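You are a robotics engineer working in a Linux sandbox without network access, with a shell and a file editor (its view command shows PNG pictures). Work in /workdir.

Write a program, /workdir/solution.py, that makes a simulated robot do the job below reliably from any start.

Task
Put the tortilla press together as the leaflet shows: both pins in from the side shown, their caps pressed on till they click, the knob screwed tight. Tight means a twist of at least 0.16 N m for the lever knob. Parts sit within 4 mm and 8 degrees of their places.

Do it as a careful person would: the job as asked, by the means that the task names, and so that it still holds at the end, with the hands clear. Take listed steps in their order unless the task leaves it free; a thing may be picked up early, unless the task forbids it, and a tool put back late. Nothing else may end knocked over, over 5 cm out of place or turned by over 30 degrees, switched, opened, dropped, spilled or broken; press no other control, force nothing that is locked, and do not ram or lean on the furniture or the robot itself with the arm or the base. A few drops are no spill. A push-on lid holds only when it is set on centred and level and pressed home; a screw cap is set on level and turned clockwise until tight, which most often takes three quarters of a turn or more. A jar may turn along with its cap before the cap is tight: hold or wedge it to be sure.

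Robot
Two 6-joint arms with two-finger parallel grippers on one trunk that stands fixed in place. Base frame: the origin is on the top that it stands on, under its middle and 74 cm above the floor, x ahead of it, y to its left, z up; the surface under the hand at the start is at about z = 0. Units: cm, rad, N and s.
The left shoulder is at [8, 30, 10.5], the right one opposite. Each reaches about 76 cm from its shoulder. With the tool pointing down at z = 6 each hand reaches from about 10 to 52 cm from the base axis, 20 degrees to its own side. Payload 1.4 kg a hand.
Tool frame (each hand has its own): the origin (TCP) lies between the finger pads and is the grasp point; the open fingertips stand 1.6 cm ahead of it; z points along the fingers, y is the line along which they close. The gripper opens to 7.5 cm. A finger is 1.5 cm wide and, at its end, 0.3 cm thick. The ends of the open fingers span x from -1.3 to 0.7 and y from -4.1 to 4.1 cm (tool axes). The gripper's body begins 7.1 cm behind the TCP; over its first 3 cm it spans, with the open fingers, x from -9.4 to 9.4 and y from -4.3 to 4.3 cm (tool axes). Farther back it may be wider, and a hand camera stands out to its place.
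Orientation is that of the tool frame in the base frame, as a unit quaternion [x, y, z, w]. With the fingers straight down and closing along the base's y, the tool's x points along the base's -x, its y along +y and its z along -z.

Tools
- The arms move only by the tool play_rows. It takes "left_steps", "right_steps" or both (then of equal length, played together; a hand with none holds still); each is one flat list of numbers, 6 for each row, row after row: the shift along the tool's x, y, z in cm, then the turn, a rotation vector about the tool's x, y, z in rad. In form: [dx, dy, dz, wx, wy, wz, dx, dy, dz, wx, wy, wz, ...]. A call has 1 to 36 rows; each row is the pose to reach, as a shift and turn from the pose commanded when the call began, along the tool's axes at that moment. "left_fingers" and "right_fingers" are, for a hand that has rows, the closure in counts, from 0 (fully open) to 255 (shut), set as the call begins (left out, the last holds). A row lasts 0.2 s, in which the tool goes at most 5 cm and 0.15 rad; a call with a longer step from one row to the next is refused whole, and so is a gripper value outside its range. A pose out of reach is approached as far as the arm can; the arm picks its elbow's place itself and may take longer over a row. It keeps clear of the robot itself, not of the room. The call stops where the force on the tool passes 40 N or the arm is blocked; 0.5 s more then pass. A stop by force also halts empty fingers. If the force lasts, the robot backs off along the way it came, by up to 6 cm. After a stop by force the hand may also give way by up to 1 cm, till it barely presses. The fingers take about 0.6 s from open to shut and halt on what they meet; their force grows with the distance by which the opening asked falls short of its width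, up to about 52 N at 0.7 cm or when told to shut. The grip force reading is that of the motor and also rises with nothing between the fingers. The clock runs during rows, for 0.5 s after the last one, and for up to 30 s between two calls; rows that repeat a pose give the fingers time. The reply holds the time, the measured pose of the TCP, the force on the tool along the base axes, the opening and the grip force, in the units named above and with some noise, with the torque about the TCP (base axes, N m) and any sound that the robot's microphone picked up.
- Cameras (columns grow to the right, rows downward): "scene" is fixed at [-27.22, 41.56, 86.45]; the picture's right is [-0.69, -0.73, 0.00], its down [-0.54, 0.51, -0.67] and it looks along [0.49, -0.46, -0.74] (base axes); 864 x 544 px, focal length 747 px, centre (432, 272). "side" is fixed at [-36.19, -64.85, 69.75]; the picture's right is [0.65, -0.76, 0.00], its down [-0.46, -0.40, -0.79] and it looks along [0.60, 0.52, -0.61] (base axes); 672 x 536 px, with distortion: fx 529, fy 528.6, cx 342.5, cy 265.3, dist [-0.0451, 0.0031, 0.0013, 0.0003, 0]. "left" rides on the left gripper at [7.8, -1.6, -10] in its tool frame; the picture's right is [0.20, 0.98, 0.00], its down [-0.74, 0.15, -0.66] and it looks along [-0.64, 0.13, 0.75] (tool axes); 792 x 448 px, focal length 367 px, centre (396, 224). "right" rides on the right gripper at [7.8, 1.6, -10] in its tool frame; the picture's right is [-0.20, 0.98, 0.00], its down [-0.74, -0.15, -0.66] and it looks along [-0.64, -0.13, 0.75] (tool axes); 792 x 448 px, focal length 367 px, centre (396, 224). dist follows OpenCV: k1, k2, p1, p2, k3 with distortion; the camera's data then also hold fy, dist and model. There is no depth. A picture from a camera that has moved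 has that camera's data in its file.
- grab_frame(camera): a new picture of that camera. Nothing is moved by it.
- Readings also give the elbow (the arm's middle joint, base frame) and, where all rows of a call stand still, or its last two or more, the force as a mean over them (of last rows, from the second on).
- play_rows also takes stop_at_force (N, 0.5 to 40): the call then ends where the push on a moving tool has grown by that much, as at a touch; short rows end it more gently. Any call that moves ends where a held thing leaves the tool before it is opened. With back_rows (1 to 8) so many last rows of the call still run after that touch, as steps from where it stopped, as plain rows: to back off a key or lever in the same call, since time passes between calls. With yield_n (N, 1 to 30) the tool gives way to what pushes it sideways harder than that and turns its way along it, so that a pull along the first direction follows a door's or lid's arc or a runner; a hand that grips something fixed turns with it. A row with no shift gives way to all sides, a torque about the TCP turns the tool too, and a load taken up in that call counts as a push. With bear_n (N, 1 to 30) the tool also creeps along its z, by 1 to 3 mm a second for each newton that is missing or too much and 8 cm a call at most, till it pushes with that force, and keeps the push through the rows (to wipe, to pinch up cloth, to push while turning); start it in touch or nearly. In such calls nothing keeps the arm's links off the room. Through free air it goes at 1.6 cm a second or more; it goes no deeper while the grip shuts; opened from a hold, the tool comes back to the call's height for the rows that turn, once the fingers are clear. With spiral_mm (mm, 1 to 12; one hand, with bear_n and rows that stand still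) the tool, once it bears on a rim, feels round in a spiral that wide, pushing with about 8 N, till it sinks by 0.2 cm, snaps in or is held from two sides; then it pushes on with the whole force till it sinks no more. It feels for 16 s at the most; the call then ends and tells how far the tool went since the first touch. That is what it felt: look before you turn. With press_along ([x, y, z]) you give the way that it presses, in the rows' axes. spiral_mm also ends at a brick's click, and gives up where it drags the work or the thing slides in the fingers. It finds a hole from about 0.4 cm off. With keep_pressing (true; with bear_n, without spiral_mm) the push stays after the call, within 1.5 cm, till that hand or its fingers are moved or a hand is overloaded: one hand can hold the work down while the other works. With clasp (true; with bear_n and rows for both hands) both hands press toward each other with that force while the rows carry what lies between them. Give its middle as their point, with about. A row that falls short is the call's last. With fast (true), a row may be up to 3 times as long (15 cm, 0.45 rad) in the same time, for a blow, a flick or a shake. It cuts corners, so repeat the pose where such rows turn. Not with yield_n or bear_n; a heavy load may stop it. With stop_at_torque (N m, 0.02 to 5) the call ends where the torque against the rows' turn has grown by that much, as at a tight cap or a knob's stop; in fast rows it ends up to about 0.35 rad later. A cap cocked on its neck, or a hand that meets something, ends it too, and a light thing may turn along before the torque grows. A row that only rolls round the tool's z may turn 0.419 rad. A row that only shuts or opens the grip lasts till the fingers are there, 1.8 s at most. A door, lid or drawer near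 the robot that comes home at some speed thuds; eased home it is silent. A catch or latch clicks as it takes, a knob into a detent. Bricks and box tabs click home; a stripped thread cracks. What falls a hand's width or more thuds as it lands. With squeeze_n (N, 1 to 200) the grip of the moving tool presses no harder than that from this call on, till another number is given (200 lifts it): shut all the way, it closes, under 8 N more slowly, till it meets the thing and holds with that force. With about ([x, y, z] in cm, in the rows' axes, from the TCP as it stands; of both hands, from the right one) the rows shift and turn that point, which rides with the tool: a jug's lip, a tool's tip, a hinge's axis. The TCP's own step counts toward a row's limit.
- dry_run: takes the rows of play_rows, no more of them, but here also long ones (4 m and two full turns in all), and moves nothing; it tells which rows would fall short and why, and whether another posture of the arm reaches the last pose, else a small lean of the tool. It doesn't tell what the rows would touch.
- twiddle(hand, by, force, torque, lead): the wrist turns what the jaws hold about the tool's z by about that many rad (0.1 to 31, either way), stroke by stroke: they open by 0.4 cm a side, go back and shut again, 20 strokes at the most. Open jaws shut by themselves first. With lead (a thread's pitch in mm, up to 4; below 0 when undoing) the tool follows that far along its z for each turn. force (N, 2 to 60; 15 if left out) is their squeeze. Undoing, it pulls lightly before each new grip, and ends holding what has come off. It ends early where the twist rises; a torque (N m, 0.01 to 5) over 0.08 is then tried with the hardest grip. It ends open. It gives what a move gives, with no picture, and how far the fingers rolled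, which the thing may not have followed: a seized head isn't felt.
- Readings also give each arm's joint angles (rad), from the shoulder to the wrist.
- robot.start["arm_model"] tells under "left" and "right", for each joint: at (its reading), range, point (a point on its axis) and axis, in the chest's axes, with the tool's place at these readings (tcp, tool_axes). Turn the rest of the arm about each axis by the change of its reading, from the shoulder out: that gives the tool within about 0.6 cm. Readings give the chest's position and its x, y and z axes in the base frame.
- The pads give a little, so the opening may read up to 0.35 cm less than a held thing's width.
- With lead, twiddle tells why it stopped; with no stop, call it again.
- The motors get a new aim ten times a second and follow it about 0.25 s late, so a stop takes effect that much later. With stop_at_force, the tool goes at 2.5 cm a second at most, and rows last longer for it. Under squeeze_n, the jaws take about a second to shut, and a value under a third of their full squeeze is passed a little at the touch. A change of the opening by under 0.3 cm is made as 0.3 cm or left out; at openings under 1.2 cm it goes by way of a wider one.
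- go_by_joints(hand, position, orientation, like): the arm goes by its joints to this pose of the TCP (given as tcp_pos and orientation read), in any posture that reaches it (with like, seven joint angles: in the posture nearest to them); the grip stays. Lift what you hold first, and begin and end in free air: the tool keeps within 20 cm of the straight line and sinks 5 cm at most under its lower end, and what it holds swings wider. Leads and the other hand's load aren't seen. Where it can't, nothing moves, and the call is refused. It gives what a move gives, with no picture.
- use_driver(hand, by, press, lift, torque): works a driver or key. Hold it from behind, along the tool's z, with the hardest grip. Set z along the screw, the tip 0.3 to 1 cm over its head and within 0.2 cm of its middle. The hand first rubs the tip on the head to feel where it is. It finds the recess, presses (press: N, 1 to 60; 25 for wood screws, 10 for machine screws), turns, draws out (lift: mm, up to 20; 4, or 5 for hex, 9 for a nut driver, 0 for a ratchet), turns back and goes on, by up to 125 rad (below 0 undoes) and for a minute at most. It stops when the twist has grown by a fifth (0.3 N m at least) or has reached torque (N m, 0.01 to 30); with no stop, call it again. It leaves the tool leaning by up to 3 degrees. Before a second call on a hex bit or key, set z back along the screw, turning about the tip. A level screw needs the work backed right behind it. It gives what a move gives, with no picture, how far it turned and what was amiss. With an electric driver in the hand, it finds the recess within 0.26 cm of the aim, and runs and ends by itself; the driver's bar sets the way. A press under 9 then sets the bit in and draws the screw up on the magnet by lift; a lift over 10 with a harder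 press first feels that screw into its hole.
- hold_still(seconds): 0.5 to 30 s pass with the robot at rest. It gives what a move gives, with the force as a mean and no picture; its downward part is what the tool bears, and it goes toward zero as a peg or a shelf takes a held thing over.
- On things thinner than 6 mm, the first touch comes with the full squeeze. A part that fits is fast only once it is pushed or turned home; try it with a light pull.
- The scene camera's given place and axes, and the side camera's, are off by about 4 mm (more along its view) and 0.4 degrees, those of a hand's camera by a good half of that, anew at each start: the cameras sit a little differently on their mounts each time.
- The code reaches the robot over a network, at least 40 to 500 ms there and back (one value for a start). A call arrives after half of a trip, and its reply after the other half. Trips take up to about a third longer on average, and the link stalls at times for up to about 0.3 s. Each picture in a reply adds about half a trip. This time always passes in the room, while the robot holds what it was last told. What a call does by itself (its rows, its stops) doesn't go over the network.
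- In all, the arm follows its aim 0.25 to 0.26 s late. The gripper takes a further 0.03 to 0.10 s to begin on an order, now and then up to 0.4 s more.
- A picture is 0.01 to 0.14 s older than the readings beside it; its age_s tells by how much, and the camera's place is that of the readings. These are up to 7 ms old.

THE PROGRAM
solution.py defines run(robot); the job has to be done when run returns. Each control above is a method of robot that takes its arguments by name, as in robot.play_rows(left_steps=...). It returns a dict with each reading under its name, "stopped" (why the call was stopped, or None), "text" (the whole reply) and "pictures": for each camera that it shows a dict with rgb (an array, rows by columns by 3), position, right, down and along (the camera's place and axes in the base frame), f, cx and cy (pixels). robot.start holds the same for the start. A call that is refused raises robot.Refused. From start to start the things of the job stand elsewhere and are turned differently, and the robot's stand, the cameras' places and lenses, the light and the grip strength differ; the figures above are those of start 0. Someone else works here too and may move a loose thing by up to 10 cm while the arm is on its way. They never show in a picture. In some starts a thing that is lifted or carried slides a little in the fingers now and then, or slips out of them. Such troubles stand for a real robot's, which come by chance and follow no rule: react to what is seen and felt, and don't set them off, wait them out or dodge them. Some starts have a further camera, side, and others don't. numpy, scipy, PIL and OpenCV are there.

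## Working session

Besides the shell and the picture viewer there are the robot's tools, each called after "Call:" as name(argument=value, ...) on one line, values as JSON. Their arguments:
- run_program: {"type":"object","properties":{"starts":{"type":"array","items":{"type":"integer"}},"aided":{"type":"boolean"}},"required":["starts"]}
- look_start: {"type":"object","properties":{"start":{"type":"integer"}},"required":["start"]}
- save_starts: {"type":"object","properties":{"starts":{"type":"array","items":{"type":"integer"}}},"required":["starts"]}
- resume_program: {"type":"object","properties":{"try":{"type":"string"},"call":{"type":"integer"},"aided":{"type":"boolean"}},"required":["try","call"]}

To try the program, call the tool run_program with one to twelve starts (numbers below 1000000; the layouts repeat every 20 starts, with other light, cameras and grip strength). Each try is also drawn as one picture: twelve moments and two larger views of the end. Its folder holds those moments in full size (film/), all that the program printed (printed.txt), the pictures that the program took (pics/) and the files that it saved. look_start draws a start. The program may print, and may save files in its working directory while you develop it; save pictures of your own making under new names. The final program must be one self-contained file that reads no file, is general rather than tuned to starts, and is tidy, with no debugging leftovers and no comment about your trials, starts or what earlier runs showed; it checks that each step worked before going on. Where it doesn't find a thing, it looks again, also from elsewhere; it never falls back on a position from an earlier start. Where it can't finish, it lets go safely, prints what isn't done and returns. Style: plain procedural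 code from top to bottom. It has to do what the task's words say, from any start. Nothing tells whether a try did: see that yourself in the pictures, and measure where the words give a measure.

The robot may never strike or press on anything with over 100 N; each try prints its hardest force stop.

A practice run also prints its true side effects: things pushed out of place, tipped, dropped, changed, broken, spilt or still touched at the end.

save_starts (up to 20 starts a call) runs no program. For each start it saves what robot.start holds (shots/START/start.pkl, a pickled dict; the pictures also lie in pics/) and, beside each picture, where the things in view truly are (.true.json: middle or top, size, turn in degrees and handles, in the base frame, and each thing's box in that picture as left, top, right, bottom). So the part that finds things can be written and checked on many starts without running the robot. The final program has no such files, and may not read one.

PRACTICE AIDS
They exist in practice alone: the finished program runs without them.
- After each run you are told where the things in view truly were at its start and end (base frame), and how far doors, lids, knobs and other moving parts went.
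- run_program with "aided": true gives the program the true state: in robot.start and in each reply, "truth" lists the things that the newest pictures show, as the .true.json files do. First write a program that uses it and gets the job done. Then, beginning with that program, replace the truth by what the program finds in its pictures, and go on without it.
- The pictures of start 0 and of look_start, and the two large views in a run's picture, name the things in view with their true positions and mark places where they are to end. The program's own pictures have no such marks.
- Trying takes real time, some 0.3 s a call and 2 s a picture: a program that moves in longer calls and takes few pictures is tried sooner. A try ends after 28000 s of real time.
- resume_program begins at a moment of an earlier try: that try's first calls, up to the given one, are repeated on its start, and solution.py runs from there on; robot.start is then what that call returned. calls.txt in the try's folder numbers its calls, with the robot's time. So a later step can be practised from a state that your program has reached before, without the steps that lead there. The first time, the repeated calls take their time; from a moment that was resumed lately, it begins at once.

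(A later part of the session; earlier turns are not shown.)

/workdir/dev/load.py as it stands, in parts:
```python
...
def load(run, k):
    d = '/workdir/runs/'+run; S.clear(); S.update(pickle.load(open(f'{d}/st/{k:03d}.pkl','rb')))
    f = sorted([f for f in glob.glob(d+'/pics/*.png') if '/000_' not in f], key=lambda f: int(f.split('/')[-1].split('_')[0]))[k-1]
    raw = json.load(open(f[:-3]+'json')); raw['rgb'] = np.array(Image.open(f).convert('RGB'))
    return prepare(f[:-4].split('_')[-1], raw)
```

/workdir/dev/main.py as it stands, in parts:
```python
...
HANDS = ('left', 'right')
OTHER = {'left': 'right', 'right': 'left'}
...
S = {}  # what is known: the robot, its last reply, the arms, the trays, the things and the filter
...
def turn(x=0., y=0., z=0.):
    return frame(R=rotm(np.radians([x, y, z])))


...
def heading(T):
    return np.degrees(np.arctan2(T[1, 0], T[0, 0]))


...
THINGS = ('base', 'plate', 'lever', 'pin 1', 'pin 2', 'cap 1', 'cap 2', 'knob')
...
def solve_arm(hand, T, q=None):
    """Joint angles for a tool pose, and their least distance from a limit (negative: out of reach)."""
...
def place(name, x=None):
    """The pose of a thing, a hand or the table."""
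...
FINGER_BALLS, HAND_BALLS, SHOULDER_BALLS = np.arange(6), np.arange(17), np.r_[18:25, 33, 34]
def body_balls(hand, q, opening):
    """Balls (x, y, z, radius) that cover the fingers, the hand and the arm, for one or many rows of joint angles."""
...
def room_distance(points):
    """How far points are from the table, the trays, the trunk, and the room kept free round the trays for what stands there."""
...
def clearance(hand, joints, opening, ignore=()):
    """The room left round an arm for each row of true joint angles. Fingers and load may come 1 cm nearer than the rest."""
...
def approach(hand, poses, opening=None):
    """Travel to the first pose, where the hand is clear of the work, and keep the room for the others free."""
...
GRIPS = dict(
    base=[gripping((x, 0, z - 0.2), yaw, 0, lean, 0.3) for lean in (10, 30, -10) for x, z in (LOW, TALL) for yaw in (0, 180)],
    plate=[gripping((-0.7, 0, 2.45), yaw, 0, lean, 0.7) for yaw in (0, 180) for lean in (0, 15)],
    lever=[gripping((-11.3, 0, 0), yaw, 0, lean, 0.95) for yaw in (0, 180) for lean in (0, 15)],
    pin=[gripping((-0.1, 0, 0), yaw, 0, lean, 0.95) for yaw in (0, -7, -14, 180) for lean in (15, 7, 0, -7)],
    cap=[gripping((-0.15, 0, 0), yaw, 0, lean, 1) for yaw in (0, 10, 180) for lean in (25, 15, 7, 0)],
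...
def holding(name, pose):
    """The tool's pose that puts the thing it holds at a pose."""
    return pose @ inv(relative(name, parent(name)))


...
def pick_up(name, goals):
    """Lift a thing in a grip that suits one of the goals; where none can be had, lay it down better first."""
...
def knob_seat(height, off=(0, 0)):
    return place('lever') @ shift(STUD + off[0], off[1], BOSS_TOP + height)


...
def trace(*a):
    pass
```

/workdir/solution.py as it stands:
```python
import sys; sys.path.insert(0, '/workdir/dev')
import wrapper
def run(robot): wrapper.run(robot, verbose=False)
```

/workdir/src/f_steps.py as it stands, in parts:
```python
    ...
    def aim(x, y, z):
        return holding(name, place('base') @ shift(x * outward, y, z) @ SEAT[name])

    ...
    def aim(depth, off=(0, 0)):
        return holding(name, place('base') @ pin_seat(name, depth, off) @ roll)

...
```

```bash
cd /workdir; cat src/f_steps.py src/z_run.py; cat dev/wrapper.py; cat build.py
```

```text
# ---------------------------------------------------------------- the base

def base_way(sense):
    """Poses through which the base slides, turning one way or the other, to where both hands can work on it."""
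    T, middle = place('base'), usual_area('base')[0][1]
    free = (S['trays']['left'][1, 3] - S['trays']['right'][1, 3]) / 2 - TRAY_HALF[1] - 2
    start, way = np.array([T[0, 3], T[1, 3], sense * (sense * heading(T) % 360)]), []
    for t in np.linspace(0, 1, 25):
        x, y, a = start + (np.array([27, 0, 0]) - start) * [min(1, 2 * t), t, t]
        spare = max(0, free - max(8.25, 12 * abs(np.sin(np.radians(a))) + 2.6 * abs(np.cos(np.radians(a)))))
        way.append(shift(x, y + min(1, 4 * t) * (np.clip(y, middle - spare, middle + spare) - y)) @ turn(z=a))
    return way


def set_out_base():
    """Slide the base by a hinge until the tall one is the far one, as in the leaflet."""
    for _ in range(4):
        miss = diff(place('base'), base_way(1)[-1])
        if norm(miss[:2]) < 3.5 and abs(heading(place('base'))) < 8:
            return
        plans = []
        for sense, hand, (k, G) in itertools.product((1, -1), HANDS, enumerate(GRIPS['base'])):
            way, turning = base_way(sense), sense * heading(place('base')) % 360
            if turning < 220 and can_be_at(hand, shift(z=5) @ way[0] @ G, 7.5, THINGS):
                way = list(itertools.takewhile(lambda T: all(can_be_at(hand, shift(z=z) @ T @ G, 7.5, THINGS) for z in (0, 4)), way))
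                plans.append(((25 - len(way)) * 10 + turning / 10 + k, sense, hand, k, way))
        if not plans or len(min(plans)[4]) < 4:
            raise RuntimeError('the base is out of reach')
        _, _, hand, k, way = min(plans)
        G = GRIPS['base'][k]
        park(OTHER[hand])
        grasp(hand, 'base', G)
        stations = [solve_arm(hand, T @ G)[0] for T in way[1:]]
        play({hand: rows(hand, stations + stations[-1:], 1)})
        let_go(hand, spare=3)
        if not look_at_base(hand, (-0.2, 0.4 * SIDE[hand], 1)):
            find(hand, 'base')
    raise RuntimeError('the base did not come to its place')


# ---------------------------------------------------------------- the plate and the lever

SEAT = dict(plate=shift(-0.01, 0, 2.3), lever=shift(TALL[0], 0, TALL[1]) @ turn(y=-0.5))
KNUCKLE = dict(plate=(-10.2, 0, 1.05), lever=(0, 0, 0))
HINGE = {'plate': LOW, 'pin 1': LOW, 'cap 1': LOW, 'lever': TALL, 'pin 2': TALL, 'cap 2': TALL}


def on_axis(name, y=0.):
    """A point on the axis of a part's hinge, in the base's axes."""
    return np.array([HINGE[name][0], y, HINGE[name][1]])


def knuckle_miss(name):
    return apply(relative(name, 'base'), KNUCKLE[name]) - on_axis(name)


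def watch(hand, names, near=None, side=None, distance=15):
    """Observe things with a hand's camera; given a spot and a side in the base's axes, go and look from there."""
    if near is None:
        pic = snap(hand)
    else:
        marks = {name: landmarks(name, apply(place('base'), near), 8 if kind(name) == 'pin' else 4.5) for name in names}
        pic = view(hand, marks, place('base')[:3, :3] @ side, distance)
    return bool(pic) and all([observe(pic, name) for name in names])


def inspect(hand, names, near, sides, views=2):
    """Watch things from one side after the other, till enough views have shown them all."""
    good = 0
    for side in sides:
        good += watch(hand, names, near, side)
        if good == views:
            break
    if not good:
        raise RuntimeError(f'the {kind(names[-1])} and the base were not seen together')


def lower_knuckle(hand, name):
    """Lower a held part till its knuckle lies between the lugs and against the wall behind them."""
    helper, outward, high = OTHER[hand], np.sign(HINGE[name][0]), 6.5 if name == 'plate' else 4.5

    def aim(x, y, z):
        return holding(name, place('base') @ shift(x * outward, y, z) @ SEAT[name])

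    approach(hand, [aim(-0.4, 0, high), aim(0, 0, 0)])
    watch(hand, [name])
    inspect(helper, ['base', name], on_axis(name) + (0, 0, 3), [(0.3 * outward, SIDE[helper], 1), (0, 0, 1)], 1)
    settle(hand, aim(-0.4, 0, 3), 0.2)
    inspect(helper, ['base', name], on_axis(name) + (0, 0, 1.5), [(outward, 0, 0.9), (0, 0.5 * SIDE[helper], 1)], 1)
    drift = 0
    for y in (0, 0, 0.12, -0.12, 0.24, -0.24):
        y -= drift
        settle(hand, aim(-0.4, y, 2.6), 0.08)
        creep(hand, *[joints_at(hand, aim(-0.4, y, z)) for z in (2.3, 1.9, 1.3)])
        drift = np.clip(knuckle_miss(name)[1] - y, -0.15, 0.15)
        trace('note', 'knuckle', y, knuckle_miss(name))
        watch(hand, [name])
        watch(helper, ['base', name])
        trace('note', 'knuckle', y, knuckle_miss(name))
        if knuckle_miss(name)[2] < 1.6:
            break
    else:
        raise RuntimeError(f'the {name} did not go between the lugs')
    creep(hand, *[joints_at(hand, aim(x, y, z)) for x, z in ((-0.3, 0.15), (0.6, 0.05), (0.6, -0.3))])
    doubt('base', (0.1, 0.1, 0), (0, 0, 0.5))


def knuckle_seated(name):
    helper, outward = OTHER[USER[name]], np.sign(HINGE[name][0])
    inspect(helper, ['base', name], on_axis(name), [(0.2 * outward, 0.5 * SIDE[helper], 1), (-0.5, SIDE[helper], 1)], 1)
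    trace('note', 'seated', knuckle_miss(name))
    return (np.abs(knuckle_miss(name) - (0.1 * outward, 0, -0.1)) < (0.27, 0.35, 0.4)).all()


def fit_hinged(name):
    if parent(name) == 'base' and knuckle_seated(name):
        return
    pick_up(name, [[place('base') @ shift(z=z) @ SEAT[name] for z in (0, 4.5)]])
    lower_knuckle(USER[name], name)
    let_go(USER[name], 'base')
    if not knuckle_seated(name):
        raise RuntimeError(f'the {name} is not in line with its hinge')


# ---------------------------------------------------------------- the pins

PIN_HOME = PIN_TIP - HEAD  # how far a pin's tip is past the first lug's face when its head touches that
FEELING = np.array([(0, 0)] + [(r * np.cos(a), r * np.sin(a)) for r, n in ((1, 6), (2, 10))
                               for a in np.arange(n) * 2 * np.pi / n + np.pi / 2])


def pin_seat(name, depth=PIN_HOME, off=(0, 0)):
    """A pin's pose on the base with its tip so deep in the hinge."""
    return shift(*on_axis(name, depth - LUG_OUT - PIN_TIP) + (off[0], 0, off[1])) @ turn(z=90)


def pin_tip(name):
    """Where a pin's tip is from the mouth of its bore, in the base's axes."""
    return apply(relative(name, 'base'), (PIN_TIP, 0, 0)) - on_axis(name, -LUG_OUT)


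def rolled(seats):
    return [[place('base') @ T @ turn(x=roll) for T in seats] for roll in ROLLS]


def best_roll(name, seats):
    """The turn of a held round part about its axis that leaves the arm's joints most room at some seats."""
    room = [min(0.45, *(solve_arm(parent(name), holding(name, T))[1] for T in poses)) for poses in rolled(seats)]
    return turn(x=ROLLS[np.argmax(np.array(room) - np.abs(ROLLS) / 200)])


def fit_pin(name):
    """Line a pin up with its bore, feel for the mouth, and slide the pin as far in as the fingers allow."""
    seats = [pin_seat(name, -2), pin_seat(name, 5.5)]
    if parent(name) == 'base':
        return
    pick_up(name, rolled(seats))
    roll = best_roll(name, seats)

    def aim(depth, off=(0, 0)):
        return holding(name, place('base') @ pin_seat(name, depth, off) @ roll)

    approach('right', [aim(-2), aim(5.5), aim(5.5, (0, 4))])
    watch('right', [name, 'base'])
    settle('right', aim(-1), 0.2)
    watch('right', ['base', name])
    inward = -np.sign(HINGE[name][0])
    inspect('left', ['base', name], on_axis(name, -LUG_OUT), [(inward, 0.2, 0.7), (0, 0.5, 1), (-inward, 0.5, 1)])
    for off in 0.14 * FEELING:
        settle('right', aim(-0.4, off), 0.08)
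        creep('right', *[joints_at('right', aim(depth, off)) for depth in (0.15, 0.9)])
        trace('note', 'feel', np.array(off), pin_tip(name))
        watch('right', [name])
        if pin_tip(name)[1] > 0.5 and watch('left', ['base']) and pin_tip(name)[1] > 0.5:
            break
    else:
        raise RuntimeError('the pin did not find its bore')
    off, wiggles = pin_tip(name)[::2], 0
    while pin_tip(name)[1] < 5:
        depth = pin_tip(name)[1]
        T = aim(min(depth + 1.4, 5.6), off + 0.25 * FEELING[wiggles])
        creep('right', joints_at('right', T))
        seen = watch('left', ['base'])
        trace('note', 'push', wiggles, pin_tip(name), np.degrees(diff(aim(0), tool_pose('right'))[3:]))
        wiggles = wiggles + 1 if pin_tip(name)[1] < depth + 0.4 else 0
        if wiggles > 8 or not seen:
            raise RuntimeError('the pin stuck in its hinge')
    let_go('right', 'base', 1.4)
    believe(name, 'base', pin_seat(name, pin_tip(name)[1]), (0.3, 0.03, 0.03), 0.3)


BACKING = [shift(-HEAD - 0.15) @ turn(y=-tilt) @ gripping((0, 0, 0), yaw, pad=1.6)
           for tilt in (50, 40) for yaw in (-90, 90, -70, 70, -110, 110)]


def push_pin_home(name):
    """Push on a pin's head with the tips of the shut right fingers, and stay there."""
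    def aim(depth):
        return place('base') @ pin_seat(name, depth) @ B

    for B in BACKING:
        if all(can_be_at('right', aim(depth), 0, THINGS, 0.25) for depth in (3, PIN_HOME)):
            break
    else:
        raise RuntimeError("the pin's head is out of reach")
    depth = pin_tip(name)[1]
    approach('right', [shift(z=1.5) @ aim(depth - 2), aim(PIN_HOME)], 0)
    settle('right', aim(depth - 0.6), 0.2)
    creep('right', pushing('right', aim(PIN_HOME), aim(PIN_HOME)[:3, 3], 1.5 * place('base')[:3, 1]))
    short = diff(tool_pose('right'), aim(PIN_HOME))[:3] @ place('base')[:3, 1]
    trace('note', 'home', diff(aim(PIN_HOME), tool_pose('right')))
    believe(name, 'base', pin_seat(name, PIN_HOME - max(0, short)), (0.2, 0.03, 0.03), 0.3)
    if short > 0.7:
        raise RuntimeError('the pin did not go home')


# ---------------------------------------------------------------- the caps

CAP_HOME = PIN_HOME - 2 * LUG_OUT


def cap_seat(name, depth, off=(0, 0)):
    """A cap's pose on the base with the pin's tip so deep in it."""
    return shift(*on_axis(name, PIN_HOME - LUG_OUT + CAP_HALF - depth) + (off[0], 0, off[1])) @ turn(z=-90)


def cap_depth(name):
    return cap_seat(name, 0)[1, 3] - relative(name, 'base')[1, 3]


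def fit_cap(name):
    """Slide a cap onto its pin, and press both together between the hands till the cap clicks."""
    pin, seats = name.replace('cap', 'pin'), [cap_seat(name, -2), cap_seat(name, CAP_HOME)]
    if parent(name) == 'base':
        return
    pick_up(name, rolled(seats))
    roll = best_roll(name, seats)

    def aim(depth, off=(0, 0)):
        return holding(name, place('base') @ cap_seat(name, depth, off) @ roll)

    def press(depth, force):
        push, point = force * place('base')[:3, 1], place(name)[:3, 3]
        return play({'left': rows('left', [pushing('left', aim(depth, off), point, -push)], 1),
                     'right': rows('right', [pushing('right', backing, point, push)], 1)})

    approach('left', [aim(-2), aim(CAP_HOME)])
    watch('left', [name, 'base'])
    settle('left', aim(-0.6), 0.2)
    watch('left', ['base', name])
    inward = -np.sign(HINGE[name][0])
    inspect('right', ['base', name], on_axis(name, LUG_OUT + 1), [(inward, -0.3, 0.7), (0, -0.5, 1), (-inward, -0.5, 1)])
    push_pin_home(pin)
    backing, S['clicked'] = tool_pose('right'), False
    for off in 0.16 * FEELING:
        settle('left', aim(-0.4, off), 0.08)
        creep('left', *[joints_at('left', aim(depth, off)) for depth in (0.15, 0.8, 1.5)])
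        trace('note', 'cap', off, diff(cap_seat(name, 0) @ roll, relative(name, 'base')))
        if cap_depth(name) > 0.75:
            break
        watch('left', [name])
    else:
        raise RuntimeError('the cap did not find its pin')
    for force in range(4, 25, 2):
        went_on = press(min(cap_depth(name), CAP_HOME), force)
        trace('note', 'press', force, diff(cap_seat(name, 0) @ roll, relative(name, 'base'))[:3], diff(backing, tool_pose('right'))[:3],
              S['reply']['left_contact_force'], S['reply']['right_contact_force'])
        if S['clicked'] or not went_on or norm(diff(backing, tool_pose('right'))[:3]) > 1:
            break
    press(CAP_HOME if S['clicked'] else 0.8, 0)
    doubt('base', (0.15, 0.3, 0), (0, 0, 1))
    withdraw('right')
    if not S['clicked']:
        raise RuntimeError('the cap did not click')
    let_go('left', 'base', 1.4)
    believe(pin, 'base', pin_seat(pin), 0.03, 0.3)
    believe(name, 'base', cap_seat(name, CAP_HOME), 0.03, 0.3)
    inspect('left', ['base'], on_axis(name), [(0, 0.4, 1), (-0.6, 0.4, 1)], 1)


# ---------------------------------------------------------------- the knob

def knob_seat(height, off=(0, 0)):
    return place('lever') @ shift(STUD + off[0], off[1], BOSS_TOP + height)


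def knob_miss():
    return relative('knob', 'lever')[:3, 3] - (STUD, 0, BOSS_TOP)


def steady_press():
    """Hold the press by the far cap with the left hand, so that it cannot turn along with the knob."""
    seats = [place('cap 2') @ turn(x=roll) @ G for G in GRIPS['cap'][:4] for roll in ROLLS]
    T = next((T for T in seats if can_be_at('left', T, wide('cap'), THINGS, 0.2)), None)
    if T is None:
        raise RuntimeError('the press cannot be held')
    approach('left', [shift(z=4) @ T, T], wide('cap'))
    settle('left', T, 0.3)
    set_fingers('left', WIDTH['cap'] + 0.5)
    set_fingers('left', WIDTH['cap'] - 0.35)


def fit_knob():
    yaws = range(-180, 180, 15)
    pick_up('knob', [[knob_seat(z) @ turn(z=a) for z in (0, 3)] for a in yaws])
    postures = [solve_arm('right', holding('knob', knob_seat(2) @ turn(z=a))) for a in yaws]
    yaw = yaws[np.argmin([abs(q[5] + 0.9) + 9 * (margin < 0.15) for q, margin in postures])]

    def aim(height, off=(0, 0), turned=0):
        return holding('knob', knob_seat(height, off) @ turn(z=yaw - turned))

    approach('right', [aim(3.5), aim(0)])
    watch('right', ['knob', 'base', 'lever'])
    settle('right', aim(2), 0.2)
    watch('right', ['knob', 'base', 'lever'])
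    inspect('left', ['base', 'lever', 'knob'], apply(SEAT['lever'], (STUD, 0, 2)), [(0, 1, 0.5), (1, 0.6, 0.5), (-0.6, 1, 0.6)])
    trace('note', 'knob', knob_miss())
    S['right']['ahead'] += [solve_arm('right', aim(0, turned=a))[0] for a in (40, 80, 120)]
    steady_press()
    settle('right', aim(1.5), 0.08)
    creep('right', *[joints_at('right', aim(height)) for height in (1.1, 0.8, 0.5)])
    trace('note', 'knob', knob_miss())
    watch('right', ['knob', 'base', 'lever'])
    trace('stage', 'twiddle')
    for _ in range(8):
        take_in(S['robot'].twiddle(hand='right', by=6.3, torque=0.25, lead=2))
        S['right']['command'] = tool_reading(S['reply'], 'right')
        trace('note', 'knob', knob_miss(), gap('right'), S['right']['q'], S['reply']['right_torque'], S['reply']['right_contact_force'])
        snap('right')
        trace('truth', 'knob')
        if S['reply']['stopped']:
            break
    let_go('right', 'lever')
    set_fingers('left', wide('cap'))
    withdraw('left')
    inspect('left', ['base', 'lever', 'knob'], apply(SEAT['lever'], (STUD, 0, 2)), [(0, 1, 0.5), (1, 0.6, 0.5), (-0.6, 1, 0.6)])
    trace('note', 'knob', knob_miss())


# ---------------------------------------------------------------- the job

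STEPS = [('find the base', survey), ('set the base out', set_out_base), ('fit the plate', fit_hinged, 'plate'),
         ('fit the first pin', fit_pin, 'pin 1'), ('fit the first cap', fit_cap, 'cap 1'), ('fit the lever', fit_hinged, 'lever'),
         ('fit the second pin', fit_pin, 'pin 2'), ('fit the second cap', fit_cap, 'cap 2'), ('fit the knob', fit_knob)]


def regroup():
    """After trouble: stop pushing, draw back from the work and see where the base is."""
    relax(*HANDS)
    for hand in HANDS:
        if S[hand]['ahead'] and not held_by(hand) and gap(hand) > 0.5:
            set_fingers(hand, min(7.5, gap(hand) + 2))
        withdraw(hand)
    if 'knob' in S['things']:
        hand = 'right' if held_by('left') else 'left'
        if not held_by(OTHER[hand]):
            park(OTHER[hand])
        if not look_at_base(hand, (0, 0.6 * SIDE[hand], 1)):
            find(hand, 'base')


def work_through(steps):
    for k, (words, step, *arguments) in enumerate(steps):
        trace('stage', words)
        for attempt in range(4):
            try:
                if attempt:
                    regroup()
                step(*arguments)
                break
            except (RuntimeError, S['robot'].Refused) as trouble:
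                print(f'Trouble ({words}): {trouble}')
                trace('note', 'TROUBLE', trouble)
        else:
            print('Not done:', ', '.join(step[0] for step in steps[k:]))
            return


def run(robot):
    begin(robot)
    work_through(STEPS)
"""Development harness: logging, overlays, checkpoints."""
import glob, os, pickle, time, types, traceback, importlib.util, shutil
import numpy as np, cv2
import main as M
from main import *
np.set_printoptions(precision=2, suppress=True, linewidth=220, floatmode='fixed')
NAMES = {'base':'press base','plate':'upper press plate','lever':'press lever','pin':'hinge pin','cap':'pin cap','knob':'lever knob'}
CENTRE = {'base':(.1,0,3.9),'plate':(-1.475,0,1.65),'lever':(-11.3,0,.52),'pin':(3.34,0,0),'cap':(0,0,0),'knob':(0,0,1.9)}
W = dict(calls=0, truth=[], m=[], pic=0, log=None, stop=None, last=None)
class Done(Exception): pass
def fmt(a):
    if isinstance(a, np.ndarray): return '['+' '.join('%.2f'%v for v in a.ravel())+']'
    return '%.2f'%a if isinstance(a, (float, np.floating)) else str(a)
def say(*a):
    if W['log'] is None: W['log'] = open('log.txt', 'w')
    print('%d %.0fs' % (W['calls'], S.get('reply', {}).get('time', 0)), *map(fmt, a), file=W['log'], flush=True)
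def err(name):
    c = apply(place(name), CENTRE[kind(name)]); ts = [t for t in W['truth'] if t['name']==NAMES[kind(name)]]
    if not ts: return ''
    t = min(ts, key=lambda t: norm(c-t['centre']))
    return 'err'+fmt(c-t['centre']) + (' yaw %.1f' % wrap(heading(place(name))-t['yaw']-90) if kind(name) in ('base','plate','lever') else '')
def overlay(pic, name, T, colour):
    if W['last'] is not pic: W['last'] = pic; W['im'] = cv2.resize(pic['rgb'][..., ::-1], None, fx=2, fy=2, interpolation=cv2.INTER_CUBIC)
    e = edges_in_view(pic, MODELS[kind(name)], T, in_the_way(pic, name))
    for u, v in (project(pic, apply(T, e[:, :3]))+.5)*2-.5: cv2.circle(W['im'], (int(round(u)), int(round(v))), 1, colour, -1)
    os.makedirs('ov', exist_ok=True); cv2.imwrite('ov/%03d.jpg' % W['pic'], W['im'])
def trace(what, *a):
    if what == 'match': W['m'].append(a)
    elif what == 'observe':
        pic, name, score, how = a; m = W['m'][-1 if how else 0]
        d = diff(m[2], m[3])
        say(' obs p%d'%W['pic'], pic['camera'][0], name, '/'.join('%.2f'%x[4] for x in W['m']), {True:'LOOSE',False:''}.get(how, how), '' if score and name in S['things'] else 'UNSEEN', 'sur %.0f'%m[5], 'd %.2f %.1f'%(norm(d[:3]), np.degrees(norm(d[3:]))), 'r %.0f'%norm(apply(m[3], MIDDLE[kind(name)])), err(name) if name in S['things'] else '')
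        overlay(pic, name, m[3], (0,255,0) if score and name in S['things'] else (0,0,255)); W['m'] = []
    elif what == 'play':
        part, options, r = a
        extra = [l for l in r['text'].split('\n') if not l.startswith(('left_','right_','time','chest','stops so far')) and 'joints allow' not in l]
        if extra or r['stopped']: say('  play', list(part), options, extra)
    elif what == 'settle': say('  settle', a[0][0], a[1][:3], 'ang %.1f' % np.degrees(norm(a[1][3:]))) if W.get('verbose') else None
    elif what == 'fingers': say(' fingers', a[0], a[1], a[2][:3], np.degrees(a[2][3:]))
    elif what == 'grasp': say(' grasp', a[0], a[1], a[2][:3], np.degrees(a[2][3:]), 'gap', gap(a[0]), S['reply'][a[0]+'_finger_force'])
    elif what == 'truth': say(' truth', [(t['centre'], t['yaw']) for t in W['truth'] if t['name']==NAMES[a[0]]])
    elif what == 'stage':
        say('STAGE', a[0], 'wall %.0f cpu %.0f' % (time.time()-W['t0'], time.process_time()))
        pickle.dump(dict(S={k: (v if k!='reply' else {x: y for x, y in v.items() if x!='pictures'}) for k, v in S.items() if k!='robot'}, stage=a[0], calls=W['calls']), open('ck_%03d.pkl' % W['calls'], 'wb'))
        if a[0] == W['stop']: raise Done
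    else: say(*a)
def proxy(robot):
    p = types.SimpleNamespace(start=robot.start, Refused=robot.Refused)
    def wrap_(n):
        def f(**k):
            if n == 'grab_frame' and k['camera'] in HANDS and W.get('states', True):
                os.makedirs('st', exist_ok=True); pickle.dump({k_: (v if k_!='reply' else {x: y for x, y in v.items() if x!='pictures'}) for k_, v in S.items() if k_!='robot'}, open('st/%03d.pkl' % (W['pic']+1), 'wb'))
            W['calls'] += 1; r = getattr(robot, n)(**k)
            if n == 'grab_frame': W['pic'] += 1
            if r.get('truth'): W['truth'] = r['truth']
            if n not in ('grab_frame', 'play_rows'): trace('play', {n: 0}, k, r)
            return r
        return f
    for n in ('play_rows','grab_frame','hold_still','twiddle','dry_run','go_by_joints'): setattr(p, n, wrap_(n))
    return p
def run(robot, stop=None, resume=None, script=None, verbose=False):
    W.update(stop=stop, t0=time.time(), verbose=verbose); M.trace = stage_trace; p = proxy(robot)
    try:
        if resume:
            c = pickle.load(open('/workdir/runs/'+resume, 'rb')); S.clear(); S.update(c['S'], robot=p); W['calls'] = c['calls']
            if not script: M.work_through(M.STEPS[[s[0] for s in M.STEPS].index(c['stage']):])
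        else: M.run(p)
        if not script: stage_trace('stage', 'end')
    except Done: pass
    except Exception: say(traceback.format_exc()); print('CRASH', traceback.format_exc()[-600:]); return
    if script:
        try: exec(open('/workdir/dev/'+script).read(), dict(vars(M), say=say, W=W))
        except Exception: say(traceback.format_exc()); print('CRASH', traceback.format_exc()[-600:])
def stage_trace(what, *a):
    if what == 'stage': M.take_in(S['robot'].hold_still(seconds=0.5))
    trace(what, *a)
"""python3 build.py [final] : joins src/*.py into dev/main.py; 'final' writes the clean solution.py, else the dev wrapper"""
import glob, sys, re, ast
src = ''.join(open(f).read() for f in sorted(glob.glob('/workdir/src/*.py'))).rstrip()+'\n'
open('/workdir/dev/main.py','w').write(src + '\n\ndef trace(*a):\n    pass\n')
if 'final' in sys.argv:
    lines = src.split('\n'); drop = set()
    for n in ast.walk(ast.parse(src)):
        if isinstance(n, ast.Expr) and isinstance(n.value, ast.Call) and getattr(n.value.func, 'id', '') == 'trace': drop |= set(range(n.lineno-1, n.end_lineno))
    out = '\n'.join(l for i, l in enumerate(lines) if i not in drop); ast.parse(out)
    open('/workdir/solution.py','w').write(out)
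elif 'dev' in sys.argv:
    open('/workdir/solution.py','w').write("import sys; sys.path.insert(0, '/workdir/dev')\nimport wrapper\ndef run(robot): wrapper.run(robot, %s)\n" % ', '.join(sys.argv[2:]))
```

```bash
cd /workdir; ls runs | tail -20; cat dev/lg.sh; cat dev/load.py; cat dev/crop.py; ls dev; ls runs/007_start1; ls shots | head -30
```

```text
002_start0
003_start3
003_start5
004_start19
004_start7
005_start14
005_start19
006_start0
006_start1
006_start19
006_start8
007_start0
007_start1
007_start19
007_start22
007_start29
007_start32
007_start33
007_start8
#!/bin/bash
# lg.sh RUN from to : compact log
awk -v a=$2 -v b=$3 '$1>=a && $1<=b' /workdir/runs/$1/log.txt | grep -v " fingers " | sed -e 's/ [0-9]*s  */ /' -e 's/obs //' -e 's/\([ [\/-]\)0\./\1./g' -e 's/  */ /g' | cut -c1-${4:-170}
import pickle, json, glob
from PIL import Image
from main import *
np.set_printoptions(precision=2, suppress=True, linewidth=200)
def load(run, k):
    d = '/workdir/runs/'+run; S.clear(); S.update(pickle.load(open(f'{d}/st/{k:03d}.pkl','rb')))
    f = sorted([f for f in glob.glob(d+'/pics/*.png') if '/000_' not in f], key=lambda f: int(f.split('/')[-1].split('_')[0]))[k-1]
    raw = json.load(open(f[:-3]+'json')); raw['rgb'] = np.array(Image.open(f).convert('RGB'))
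    return prepare(f[:-4].split('_')[-1], raw)
"""crop.py name size run:pic ... : raw crops round a thing's believed place (next state) with outline on a second row"""
import sys; sys.path.insert(0,'/workdir/dev')
from load import *
import os
name, size = sys.argv[1], int(sys.argv[2]); tiles = []
for a in sys.argv[3:]:
    run, k = a.split(':'); k = int(k); pic = load(run, k)
    c = project(pic, apply(inv(pic['pose'])@place(name), MIDDLE[kind(name)]))
    raw = cv2.resize(pic['rgb'][..., ::-1], None, fx=2, fy=2, interpolation=cv2.INTER_CUBIC); ov = cv2.imread(f'/workdir/runs/{run}/ov/{k:03d}.jpg')
    t = np.vstack([cv2.resize(cv2.getRectSubPix(im, (2*size,2*size), tuple(2*c)), (400,400), interpolation=cv2.INTER_CUBIC) for im in (raw, ov)])
    cv2.putText(t, a, (3,14), 0, .5, (0,255,255)); tiles.append(t)
cv2.imwrite('/workdir/tmp/s.png', np.hstack(tiles))
__pycache__
calib.py
calib2.py
crop.py
hand.py
kin0.py
lay.py
lg.sh
load.py
m_base.py
m_fing.py
m_parts.py
main.py
mock.py
mod0.py
reach.py
sheet.py
t_clear.py
t_find.py
t_kp.py
t_pin.py
t_reach.py
t_route.py
vis0.py
wrapper.py
calls.txt
ck_001.pkl
ck_031.pkl
ck_049.pkl
ck_086.pkl
ck_129.pkl
ck_191.pkl
ck_229.pkl
ck_275.pkl
ck_324.pkl
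ck_340.pkl
film
film.png
log.txt
ov
pics
printed.txt
solution.py
st
0
1
10
11
12
13
14
15
16
17
18
19
2
3
4
5
6
7
8
9
```

```bash
cd /workdir; grep -v '^\S* \S*  obs' runs/007_start1/log.txt | cut -c1-200 | head -150
```

```text
1 1s STAGE find the base wall 1 cpu 1
8 11s  fingers right 0.65 [0.10 -0.23 0.24] [-0.15 0.11 -0.09]
10 17s  fingers right 0.69 [0.10 -0.26 0.26] [-0.22 0.13 -0.15]
12 23s  fingers right 0.66 [0.10 -0.27 0.24] [-0.26 0.15 -0.19]
15 29s  fingers left 0.66 [0.00 -0.09 0.06] [0.24 0.07 -0.04]
17 35s  fingers left 0.67 [-0.00 -0.08 0.08] [0.28 0.10 -0.04]
21 41s  fingers left 0.62 [-0.01 -0.07 0.07] [0.32 0.08 -0.07]
25 48s  fingers right 0.64 [0.10 -0.26 0.25] [-0.21 0.12 -0.20]
29 53s  fingers right 0.60 [0.10 -0.26 0.24] [-0.23 0.12 -0.20]
31 57s STAGE set the base out wall 103 cpu 21
40 74s  grasp left base [-0.00 -0.00 -0.09] [0.10 -0.04 0.08] gap 5.31 60.10
48 93s  fingers left 0.69 [-0.01 -0.08 0.08] [0.28 0.07 -0.08]
49 96s STAGE fit the plate wall 165 cpu 25
58 118s  grasp left plate [-0.10 -0.17 -0.00] [0.36 -0.18 0.09] gap 1.19 59.50
75 170s knuckle 0 [0.51 -0.01 1.34]
77 170s knuckle 0 [0.43 -0.03 1.38]
85 192s seated [-0.02 0.07 -0.21]
86 195s STAGE fit the first pin wall 294 cpu 37
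91 203s  fingers right 0.57 [0.10 -0.26 0.25] [-0.22 0.12 -0.19]
100 222s  grasp right pin 1 [-0.08 0.08 0.06] [-0.14 -1.09 0.00] gap 1.63 59.60
115 264s feel [0.00 0.00] [-0.07 0.63 -0.08]
119 270s push 0 [-0.10 2.01 -0.09] [-0.47 0.24 -0.02]
121 275s push 0 [-0.16 3.27 -0.10] [-0.32 0.44 -0.01]
123 280s push 0 [-0.13 4.43 -0.14] [-0.48 0.46 -0.09]
125 285s push 0 [-0.06 5.37 -0.08] [-0.41 0.56 -0.33]
129 292s STAGE fit the first cap wall 496 cpu 51
135 304s  fingers left 0.67 [-0.02 -0.09 0.06] [0.28 0.10 -0.11]
144 322s  grasp left cap 1 [0.03 -0.01 -0.04] [-0.24 -2.61 -0.28] gap 1.66 60.00
152 339s TROUBLE the cap and the base were not seen together
156 347s  fingers right 0.67 [0.10 -0.27 0.23] [-0.25 0.13 -0.22]
169 382s home [-0.09 -0.01 0.04 0.00 0.00 -0.00]
176 405s cap [0.00 0.00] [-0.02 -0.98 -0.10 0.02 0.00 0.00]
177 406s press 4 [-0.03 -1.09 -0.06] [-0.04 0.09 0.05] [-1.9, 4.1, -0.6] [-0.6, -3.7, -0.9]
178 407s press 6 [-0.13 -1.18 -0.03] [-0.04 0.11 0.13] [-2.3, 4.9, -0.5] [1.7, -5.2, 0.2]
179 408s press 8 [-0.21 -1.27 -0.03] [-0.06 0.14 0.18] [-1.1, 11.5, -0.6] [-0.1, -8.6, 0.5]
180 410s press 10 [-0.25 -1.35 -0.02] [-0.05 0.16 0.26] [-1.8, 13.2, -1.7] [-0.1, -9.9, -0.5]
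181 411s press 12 [-0.31 -1.41 -0.04] [-0.05 0.18 0.28] [-1.2, 13.3, -0.3] [-0.2, -11.7, 0.6]
182 412s press 14 [-0.34 -1.51 -0.02] [-0.05 0.20 0.31] [-0.6, 13.7, -0.2] [-0.2, -13.4, 0.5]
183 413s   play ['left', 'right'] {} ['heard: snap']
183 413s press 16 [-0.41 -1.64 -0.02] [-0.06 0.23 0.37] [-3.0, 17.5, -1.9] [-0.1, -15.9, 1.0]
191 427s STAGE fit the lever wall 780 cpu 67
200 445s  grasp right lever [0.10 -0.11 0.16] [0.23 0.17 0.27] gap 1.35 60.40
218 502s knuckle 0 [-0.45 -0.03 1.25]
220 502s knuckle 0 [-0.45 0.02 1.22]
228 524s seated [-0.03 -0.11 -0.12]
229 527s STAGE fit the second pin wall 945 cpu 80
234 536s  fingers right 0.59 [0.10 -0.27 0.21] [-0.26 0.16 -0.24]
243 556s  grasp right pin 2 [-0.02 -0.03 -0.02] [0.19 0.77 0.12] gap 1.63 59.90
257 590s feel [0.00 0.00] [-0.04 0.74 -0.20]
261 596s push 0 [0.06 2.05 -0.31] [-0.35 0.34 -0.04]
263 601s push 0 [-0.05 3.37 -0.27] [-0.50 0.32 0.08]
265 606s push 0 [-0.00 4.36 -0.31] [-0.88 0.39 -0.05]
267 612s push 0 [-0.06 4.94 -0.35] [-1.48 0.39 -0.37]
269 617s push 0 [-0.07 4.98 -0.33] [-1.41 0.46 -0.28]
271 622s push 1 [-0.06 5.01 -0.30] [-1.32 0.38 -0.28]
275 628s STAGE fit the second cap wall 1132 cpu 91
280 636s  fingers left 0.68 [-0.05 -0.09 0.03] [0.29 0.21 -0.12]
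288 651s  grasp left cap 2 [0.01 -0.05 0.06] [-0.07 1.08 -0.09] gap 1.63 59.90
303 686s home [-0.24 0.02 0.06 -0.00 0.01 0.01]
309 708s cap [0.00 0.00] [-0.08 -1.15 -0.16 0.02 0.00 0.01]
310 709s press 4 [-0.11 -1.29 -0.13] [-0.04 0.01 0.11] [0.9, 4.7, 0.8] [-1.3, -4.3, 0.4]
311 710s press 6 [-0.15 -1.34 -0.14] [-0.03 0.06 0.12] [3.9, 4.4, 1.4] [0.3, -6.3, -0.3]
312 712s press 8 [-0.16 -1.40 -0.13] [-0.10 0.13 0.09] [-2.4, 9.0, -0.1] [0.2, -8.4, -0.2]
313 713s press 10 [-0.19 -1.47 -0.09] [-0.11 0.17 0.13] [5.5, 8.3, 1.5] [1.5, -10.1, 0.2]
314 714s press 12 [-0.21 -1.52 -0.07] [-0.11 0.17 0.19] [0.6, 12.6, -0.6] [1.5, -10.9, 0.9]
315 715s press 14 [-0.23 -1.55 -0.07] [-0.14 0.20 0.23] [0.1, 13.8, 0.2] [0.0, -13.8, 0.2]
316 716s   play ['left', 'right'] {} ['heard: snap']
316 716s press 16 [-0.22 -1.70 -0.01] [-0.16 0.24 0.22] [1.2, 14.4, 1.1] [-5.2, -15.5, -1.1]
324 731s STAGE fit the knob wall 1329 cpu 99
326 737s TROUBLE the place for the knob is out of reach
330 744s  fingers left 0.63 [-0.04 -0.08 0.04] [0.29 0.19 -0.12]
331 747s TROUBLE the place for the knob is out of reach
334 752s  fingers left 0.66 [-0.04 -0.08 0.04] [0.29 0.18 -0.12]
335 756s TROUBLE the place for the knob is out of reach
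338 761s  fingers left 0.60 [-0.04 -0.08 0.05] [0.30 0.18 -0.12]
339 766s TROUBLE the place for the knob is out of reach
340 767s STAGE end wall 1375 cpu 103
```

```bash
cd /workdir/dev; export OMP_NUM_THREADS=1; cat > t_knob.py <<'E'
import pickle,sys
from main import *
np.set_printoptions(precision=2, suppress=True, linewidth=200)
c=pickle.load(open('/workdir/runs/007_start1/ck_324.pkl','rb')); S.update(c['S'])
print(place('base')[:3,3], heading(place('base')), knob_seat(0)[:3,3], {h:T[:2,3] for h,T in S['trays'].items()})
print(S['right']['range'], S['right']['point'])
for a in range(-180,180,30):
    T=knob_seat(0)@turn(z=a)@GRIPS['knob'][0]
    out=[]
    for h in HANDS:
        q,m=solve_arm(h,T); b=body_balls(h,q,3.6); rd=room_distance(b[:,:3])-b[:,3]; rd[SHOULDER_BALLS]=9
        out+= [h,q,round(m,2), clearance(h,[q],3.6,(OTHER[h],*THINGS)), rd.argmin()]
    print(a,*out)
E
python3 t_knob.py
```

```text
[27.48  4.49 -0.02] 3.1320855221052586 [15.82  3.74  7.46] {'left': array([34. , 39.5]), 'right': array([ 35. , -20.5])}
[[-2.58  3.02]
 [-1.54  2.06]
 [ 0.03  3.05]
 [-1.54  1.54]
 [ 0.03  3.11]
 [-2.06  2.06]] [[  6.   -29.99   6.42]
 [  8.   -29.97  10.51]
 [ 19.84 -29.89  34.11]
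 [ 45.01 -29.72  35.74]
 [ 48.67 -29.7   28.2 ]
 [ 44.59 -29.71  24.82]]
-180 left [ 1.36 -0.02  1.92  1.22  1.56 -1.73] 0.28 [5.85] 10 right [ 1.41  0.28  1.58  1.3   1.56 -1.79] 0.21 [5.85] 10
-150 left [ 1.35  0.07  1.83  1.22  1.56 -1.21] 0.27 [5.49] 11 right [ 1.37  0.2   1.68  1.28  1.56 -2.35] -0.3 [5.49] 11
-120 left [ 1.31  0.14  1.75  1.23  1.56 -0.73] 0.26 [7.25] 11 right [ 1.31  0.16  1.72  1.28  1.57 -2.93] -0.89 [7.25] 11
-90 left [ 1.24  0.18  1.71  1.24  1.55 -0.27] 0.25 [8.57] 2 right [1.24 0.17 1.72 1.28 1.57 2.75] -0.68 [9.2] 2
-60 left [1.17 0.18 1.7  1.24 1.55 0.18] 0.25 [9.01] 1 right [1.18 0.23 1.65 1.29 1.57 2.17] -0.1 [9.01] 1
-30 left [1.11 0.15 1.74 1.23 1.55 0.64] 0.26 [7.65] 1 right [1.16 0.31 1.55 1.31 1.57 1.63] 0.2 [8.36] 1
0 left [1.06 0.08 1.82 1.23 1.55 1.11] 0.27 [6.17] 12 right [1.17 0.4  1.43 1.34 1.57 1.12] 0.17 [7.01] 12
30 left [ 1.04 -0.    1.91  1.22  1.55  1.62] 0.28 [8.52] 1 right [1.21 0.47 1.32 1.37 1.57 0.63] 0.14 [6.38] 12
60 left [ 1.07 -0.08  1.99  1.22  1.55  2.17] -0.13 [9.2] 3 right [1.27 0.51 1.27 1.39 1.57 0.16] 0.12 [9.2] 3
90 left [ 1.14 -0.14  2.04  1.23  1.55  2.77] -0.72 [9.44] 1 right [ 1.32  0.5   1.28  1.38  1.57 -0.3 ] 0.12 [9.44] 1
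120 left [ 1.24 -0.14  2.04  1.23  1.55 -2.89] -0.82 [9.01] 0 right [ 1.37  0.45  1.35  1.36  1.56 -0.78] 0.15 [9.01] 0
150 left [ 1.32 -0.1   2.    1.22  1.56 -2.29] -0.22 [6.09] 10 right [ 1.4   0.37  1.46  1.33  1.56 -1.27] 0.18 [6.09] 10
```

View /workdir/runs/007_start1/film.png

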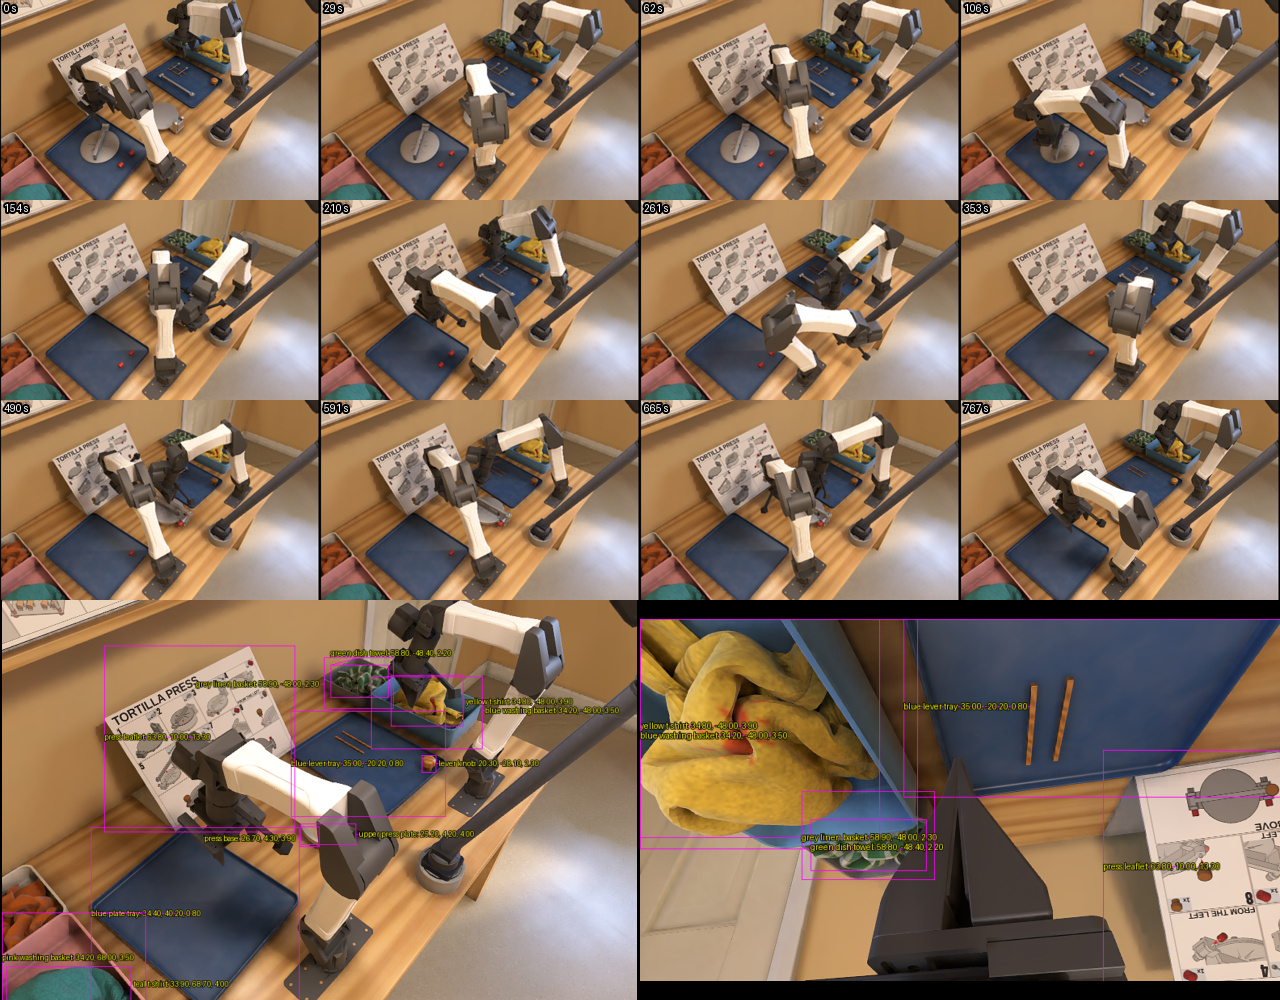

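```bash
cd /workdir; python3 - <<'E'
import re
p='src/f_steps.py'; s=open(p).read()
s=s.replace("""    pick_up('knob', [[knob_seat(z) @ turn(z=a) for z in (0, 3)] for a in yaws])
    postures = [solve_arm('right', holding('knob', knob_seat(2) @ turn(z=a))) for a in yaws]
    yaw = yaws[np.argmin([abs(q[5] + 0.9) + 9 * (margin < 0.15) for q, margin in postures])]
""","""    pick_up('knob', [[knob_seat(0) @ turn(z=a)] for a in yaws])
    postures = [solve_arm('right', holding('knob', knob_seat(2.5) @ turn(z=a))) for a in yaws]
    yaw = yaws[np.argmin([abs(q[5] + 0.9) + 9 * (margin < 0.05) for q, margin in postures])]
""").replace("approach('right', [aim(3.5), aim(0)])","approach('right', [aim(2.5), aim(0)])")
s=s.replace("twiddle(hand='right', by=6.3, torque=0.25, lead=2)","twiddle(hand='right', by=3.5, torque=0.25, lead=2)")
s=s.replace("    trace('stage', 'twiddle')\n","    trace('truth', 'knob')\n    trace('stage', 'twiddle')\n")
open(p,'w').write(s)
E
python3 build.py dev "resume='007_start1/ck_324.pkl'"; cat solution.py; sed -n 320,327p runs/007_start1/calls.txt | cut -c1-150
```

```text
import sys; sys.path.insert(0, '/workdir/dev')
import wrapper
def run(robot): wrapper.run(robot, resume='007_start1/ck_324.pkl')
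320 723.2 s play_rows
321 724.9 s play_rows
322 729.1 s play_rows
323 729.4 s grab_frame
324 731.3 s hold_still
325 736.2 s play_rows
326 737.1 s play_rows
327 738.5 s play_rows
```

Call:
resume_program(try="007_start1", call=324, aided=true)

```text
start 1: the program ran to its end; ended at 1016 s after 60 calls; force stops 0; side effects: none; picture: runs/008_start1/film.png
truly, at the start (base frame, cm): press base middle [26.8, 8.5, 3.9], turned 87.0 degrees; upper press plate middle [37.1, 36.6, 2.0], turned 36.0 degrees; press lever middle [34.9, -13.2, 1.9], turned -93.0 degrees; hinge pin middle [39.3, -24.9, 1.3], turned -104.0 degrees; hinge pin middle [45.3, -25.2, 1.3], turned -104.0 degrees; lever knob middle [20.3, -28.1, 2.3], turned -108.0 degrees; pin cap middle [22.6, 38.0, 1.3], turned 178.0 degrees; pin cap middle [23.2, 31.6, 1.3], turned 178.0 degrees; blue lever tray middle [35.0, -20.2, 0.8], turned -93.0 degrees; blue plate tray middle [34.4, 40.2, 0.8], turned -85.0 degrees; yellow t-shirt middle [34.8, -48.0, 3.9], its own corners (two of the hem, then the upper outer ends) [[34.1, -52.9, 0.6], [35.8, -48.4, 0.5], [42.9, -42.7, 0.5], [24.2, -49.7, 0.5]], the middle of its top edge [33.8, -43.8, 1.1], 18% lying open; blue washing basket middle [34.2, -48.0, 3.5], turned -90.0 degrees; green dish towel middle [58.8, -48.4, 2.2], its own corners [[67.5, -41.9, 0.5], [50.7, -39.2, 0.5], [50.3, -53.8, 0.5], [67.5, -56.2, 0.5]], 25% lying open; grey linen basket middle [58.9, -48.0, 2.3], turned -90.0 degrees; press leaflet middle [63.8, 10.0, 13.3], turned -90.0 degrees; pink washing basket middle [34.2, 68.0, 3.5], turned -90.0 degrees
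truly, at the end (base frame, cm): press base middle [26.7, 4.3, 3.9], turned -87.0 degrees; upper press plate middle [25.2, 4.2, 4.0], turned -87.0 degrees; press lever middle [25.6, 5.0, 7.1], turned -90.0 degrees; hinge pin middle [36.9, 4.8, 6.6], turned -178.0 degrees; hinge pin middle [16.4, 3.7, 3.3], turned -177.0 degrees; lever knob middle [14.7, 5.1, 10.1], turned -103.0 degrees; pin cap middle [16.2, 7.4, 3.3], turned 4.0 degrees; pin cap middle [36.8, 8.6, 6.6], turned 4.0 degrees; blue lever tray middle [35.0, -20.2, 0.8], turned -93.0 degrees; blue plate tray middle [34.4, 40.2, 0.8], turned -85.0 degrees; yellow t-shirt middle [34.8, -48.0, 3.9], its own corners (two of the hem, then the upper outer ends) [[34.1, -52.9, 0.6], [35.8, -48.4, 0.5], [42.9, -42.7, 0.5], [24.2, -49.7, 0.5]], the middle of its top edge [33.8, -43.8, 1.1], 18% lying open; blue washing basket middle [34.2, -48.0, 3.5], turned -90.0 degrees; green dish towel middle [58.8, -48.4, 2.2], its own corners [[67.5, -41.9, 0.5], [50.7, -39.2, 0.5], [50.3, -53.8, 0.5], [67.5, -56.2, 0.5]], 25% lying open; grey linen basket middle [58.9, -48.0, 2.3], turned -90.0 degrees; teal t-shirt middle [33.9, 68.7, 4.0], its own corners (two of the hem, then the upper outer ends) [[34.1, 60.9, 0.5], [33.9, 67.4, 0.5], [43.0, 73.5, 0.5], [26.0, 62.9, 0.5]], the middle of its top edge [35.5, 76.0, 1.6], 18% lying open; pink washing basket middle [34.2, 68.0, 3.5], turned -90.0 degrees
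Trouble (fit the knob): the knob slipped out of the right hand
Trouble (fit the knob): the knob cannot be gripped where it lies
Trouble (fit the knob): the knob cannot be gripped where it lies
Trouble (fit the knob): the knob cannot be gripped where it lies
Not done: fit the knob
```

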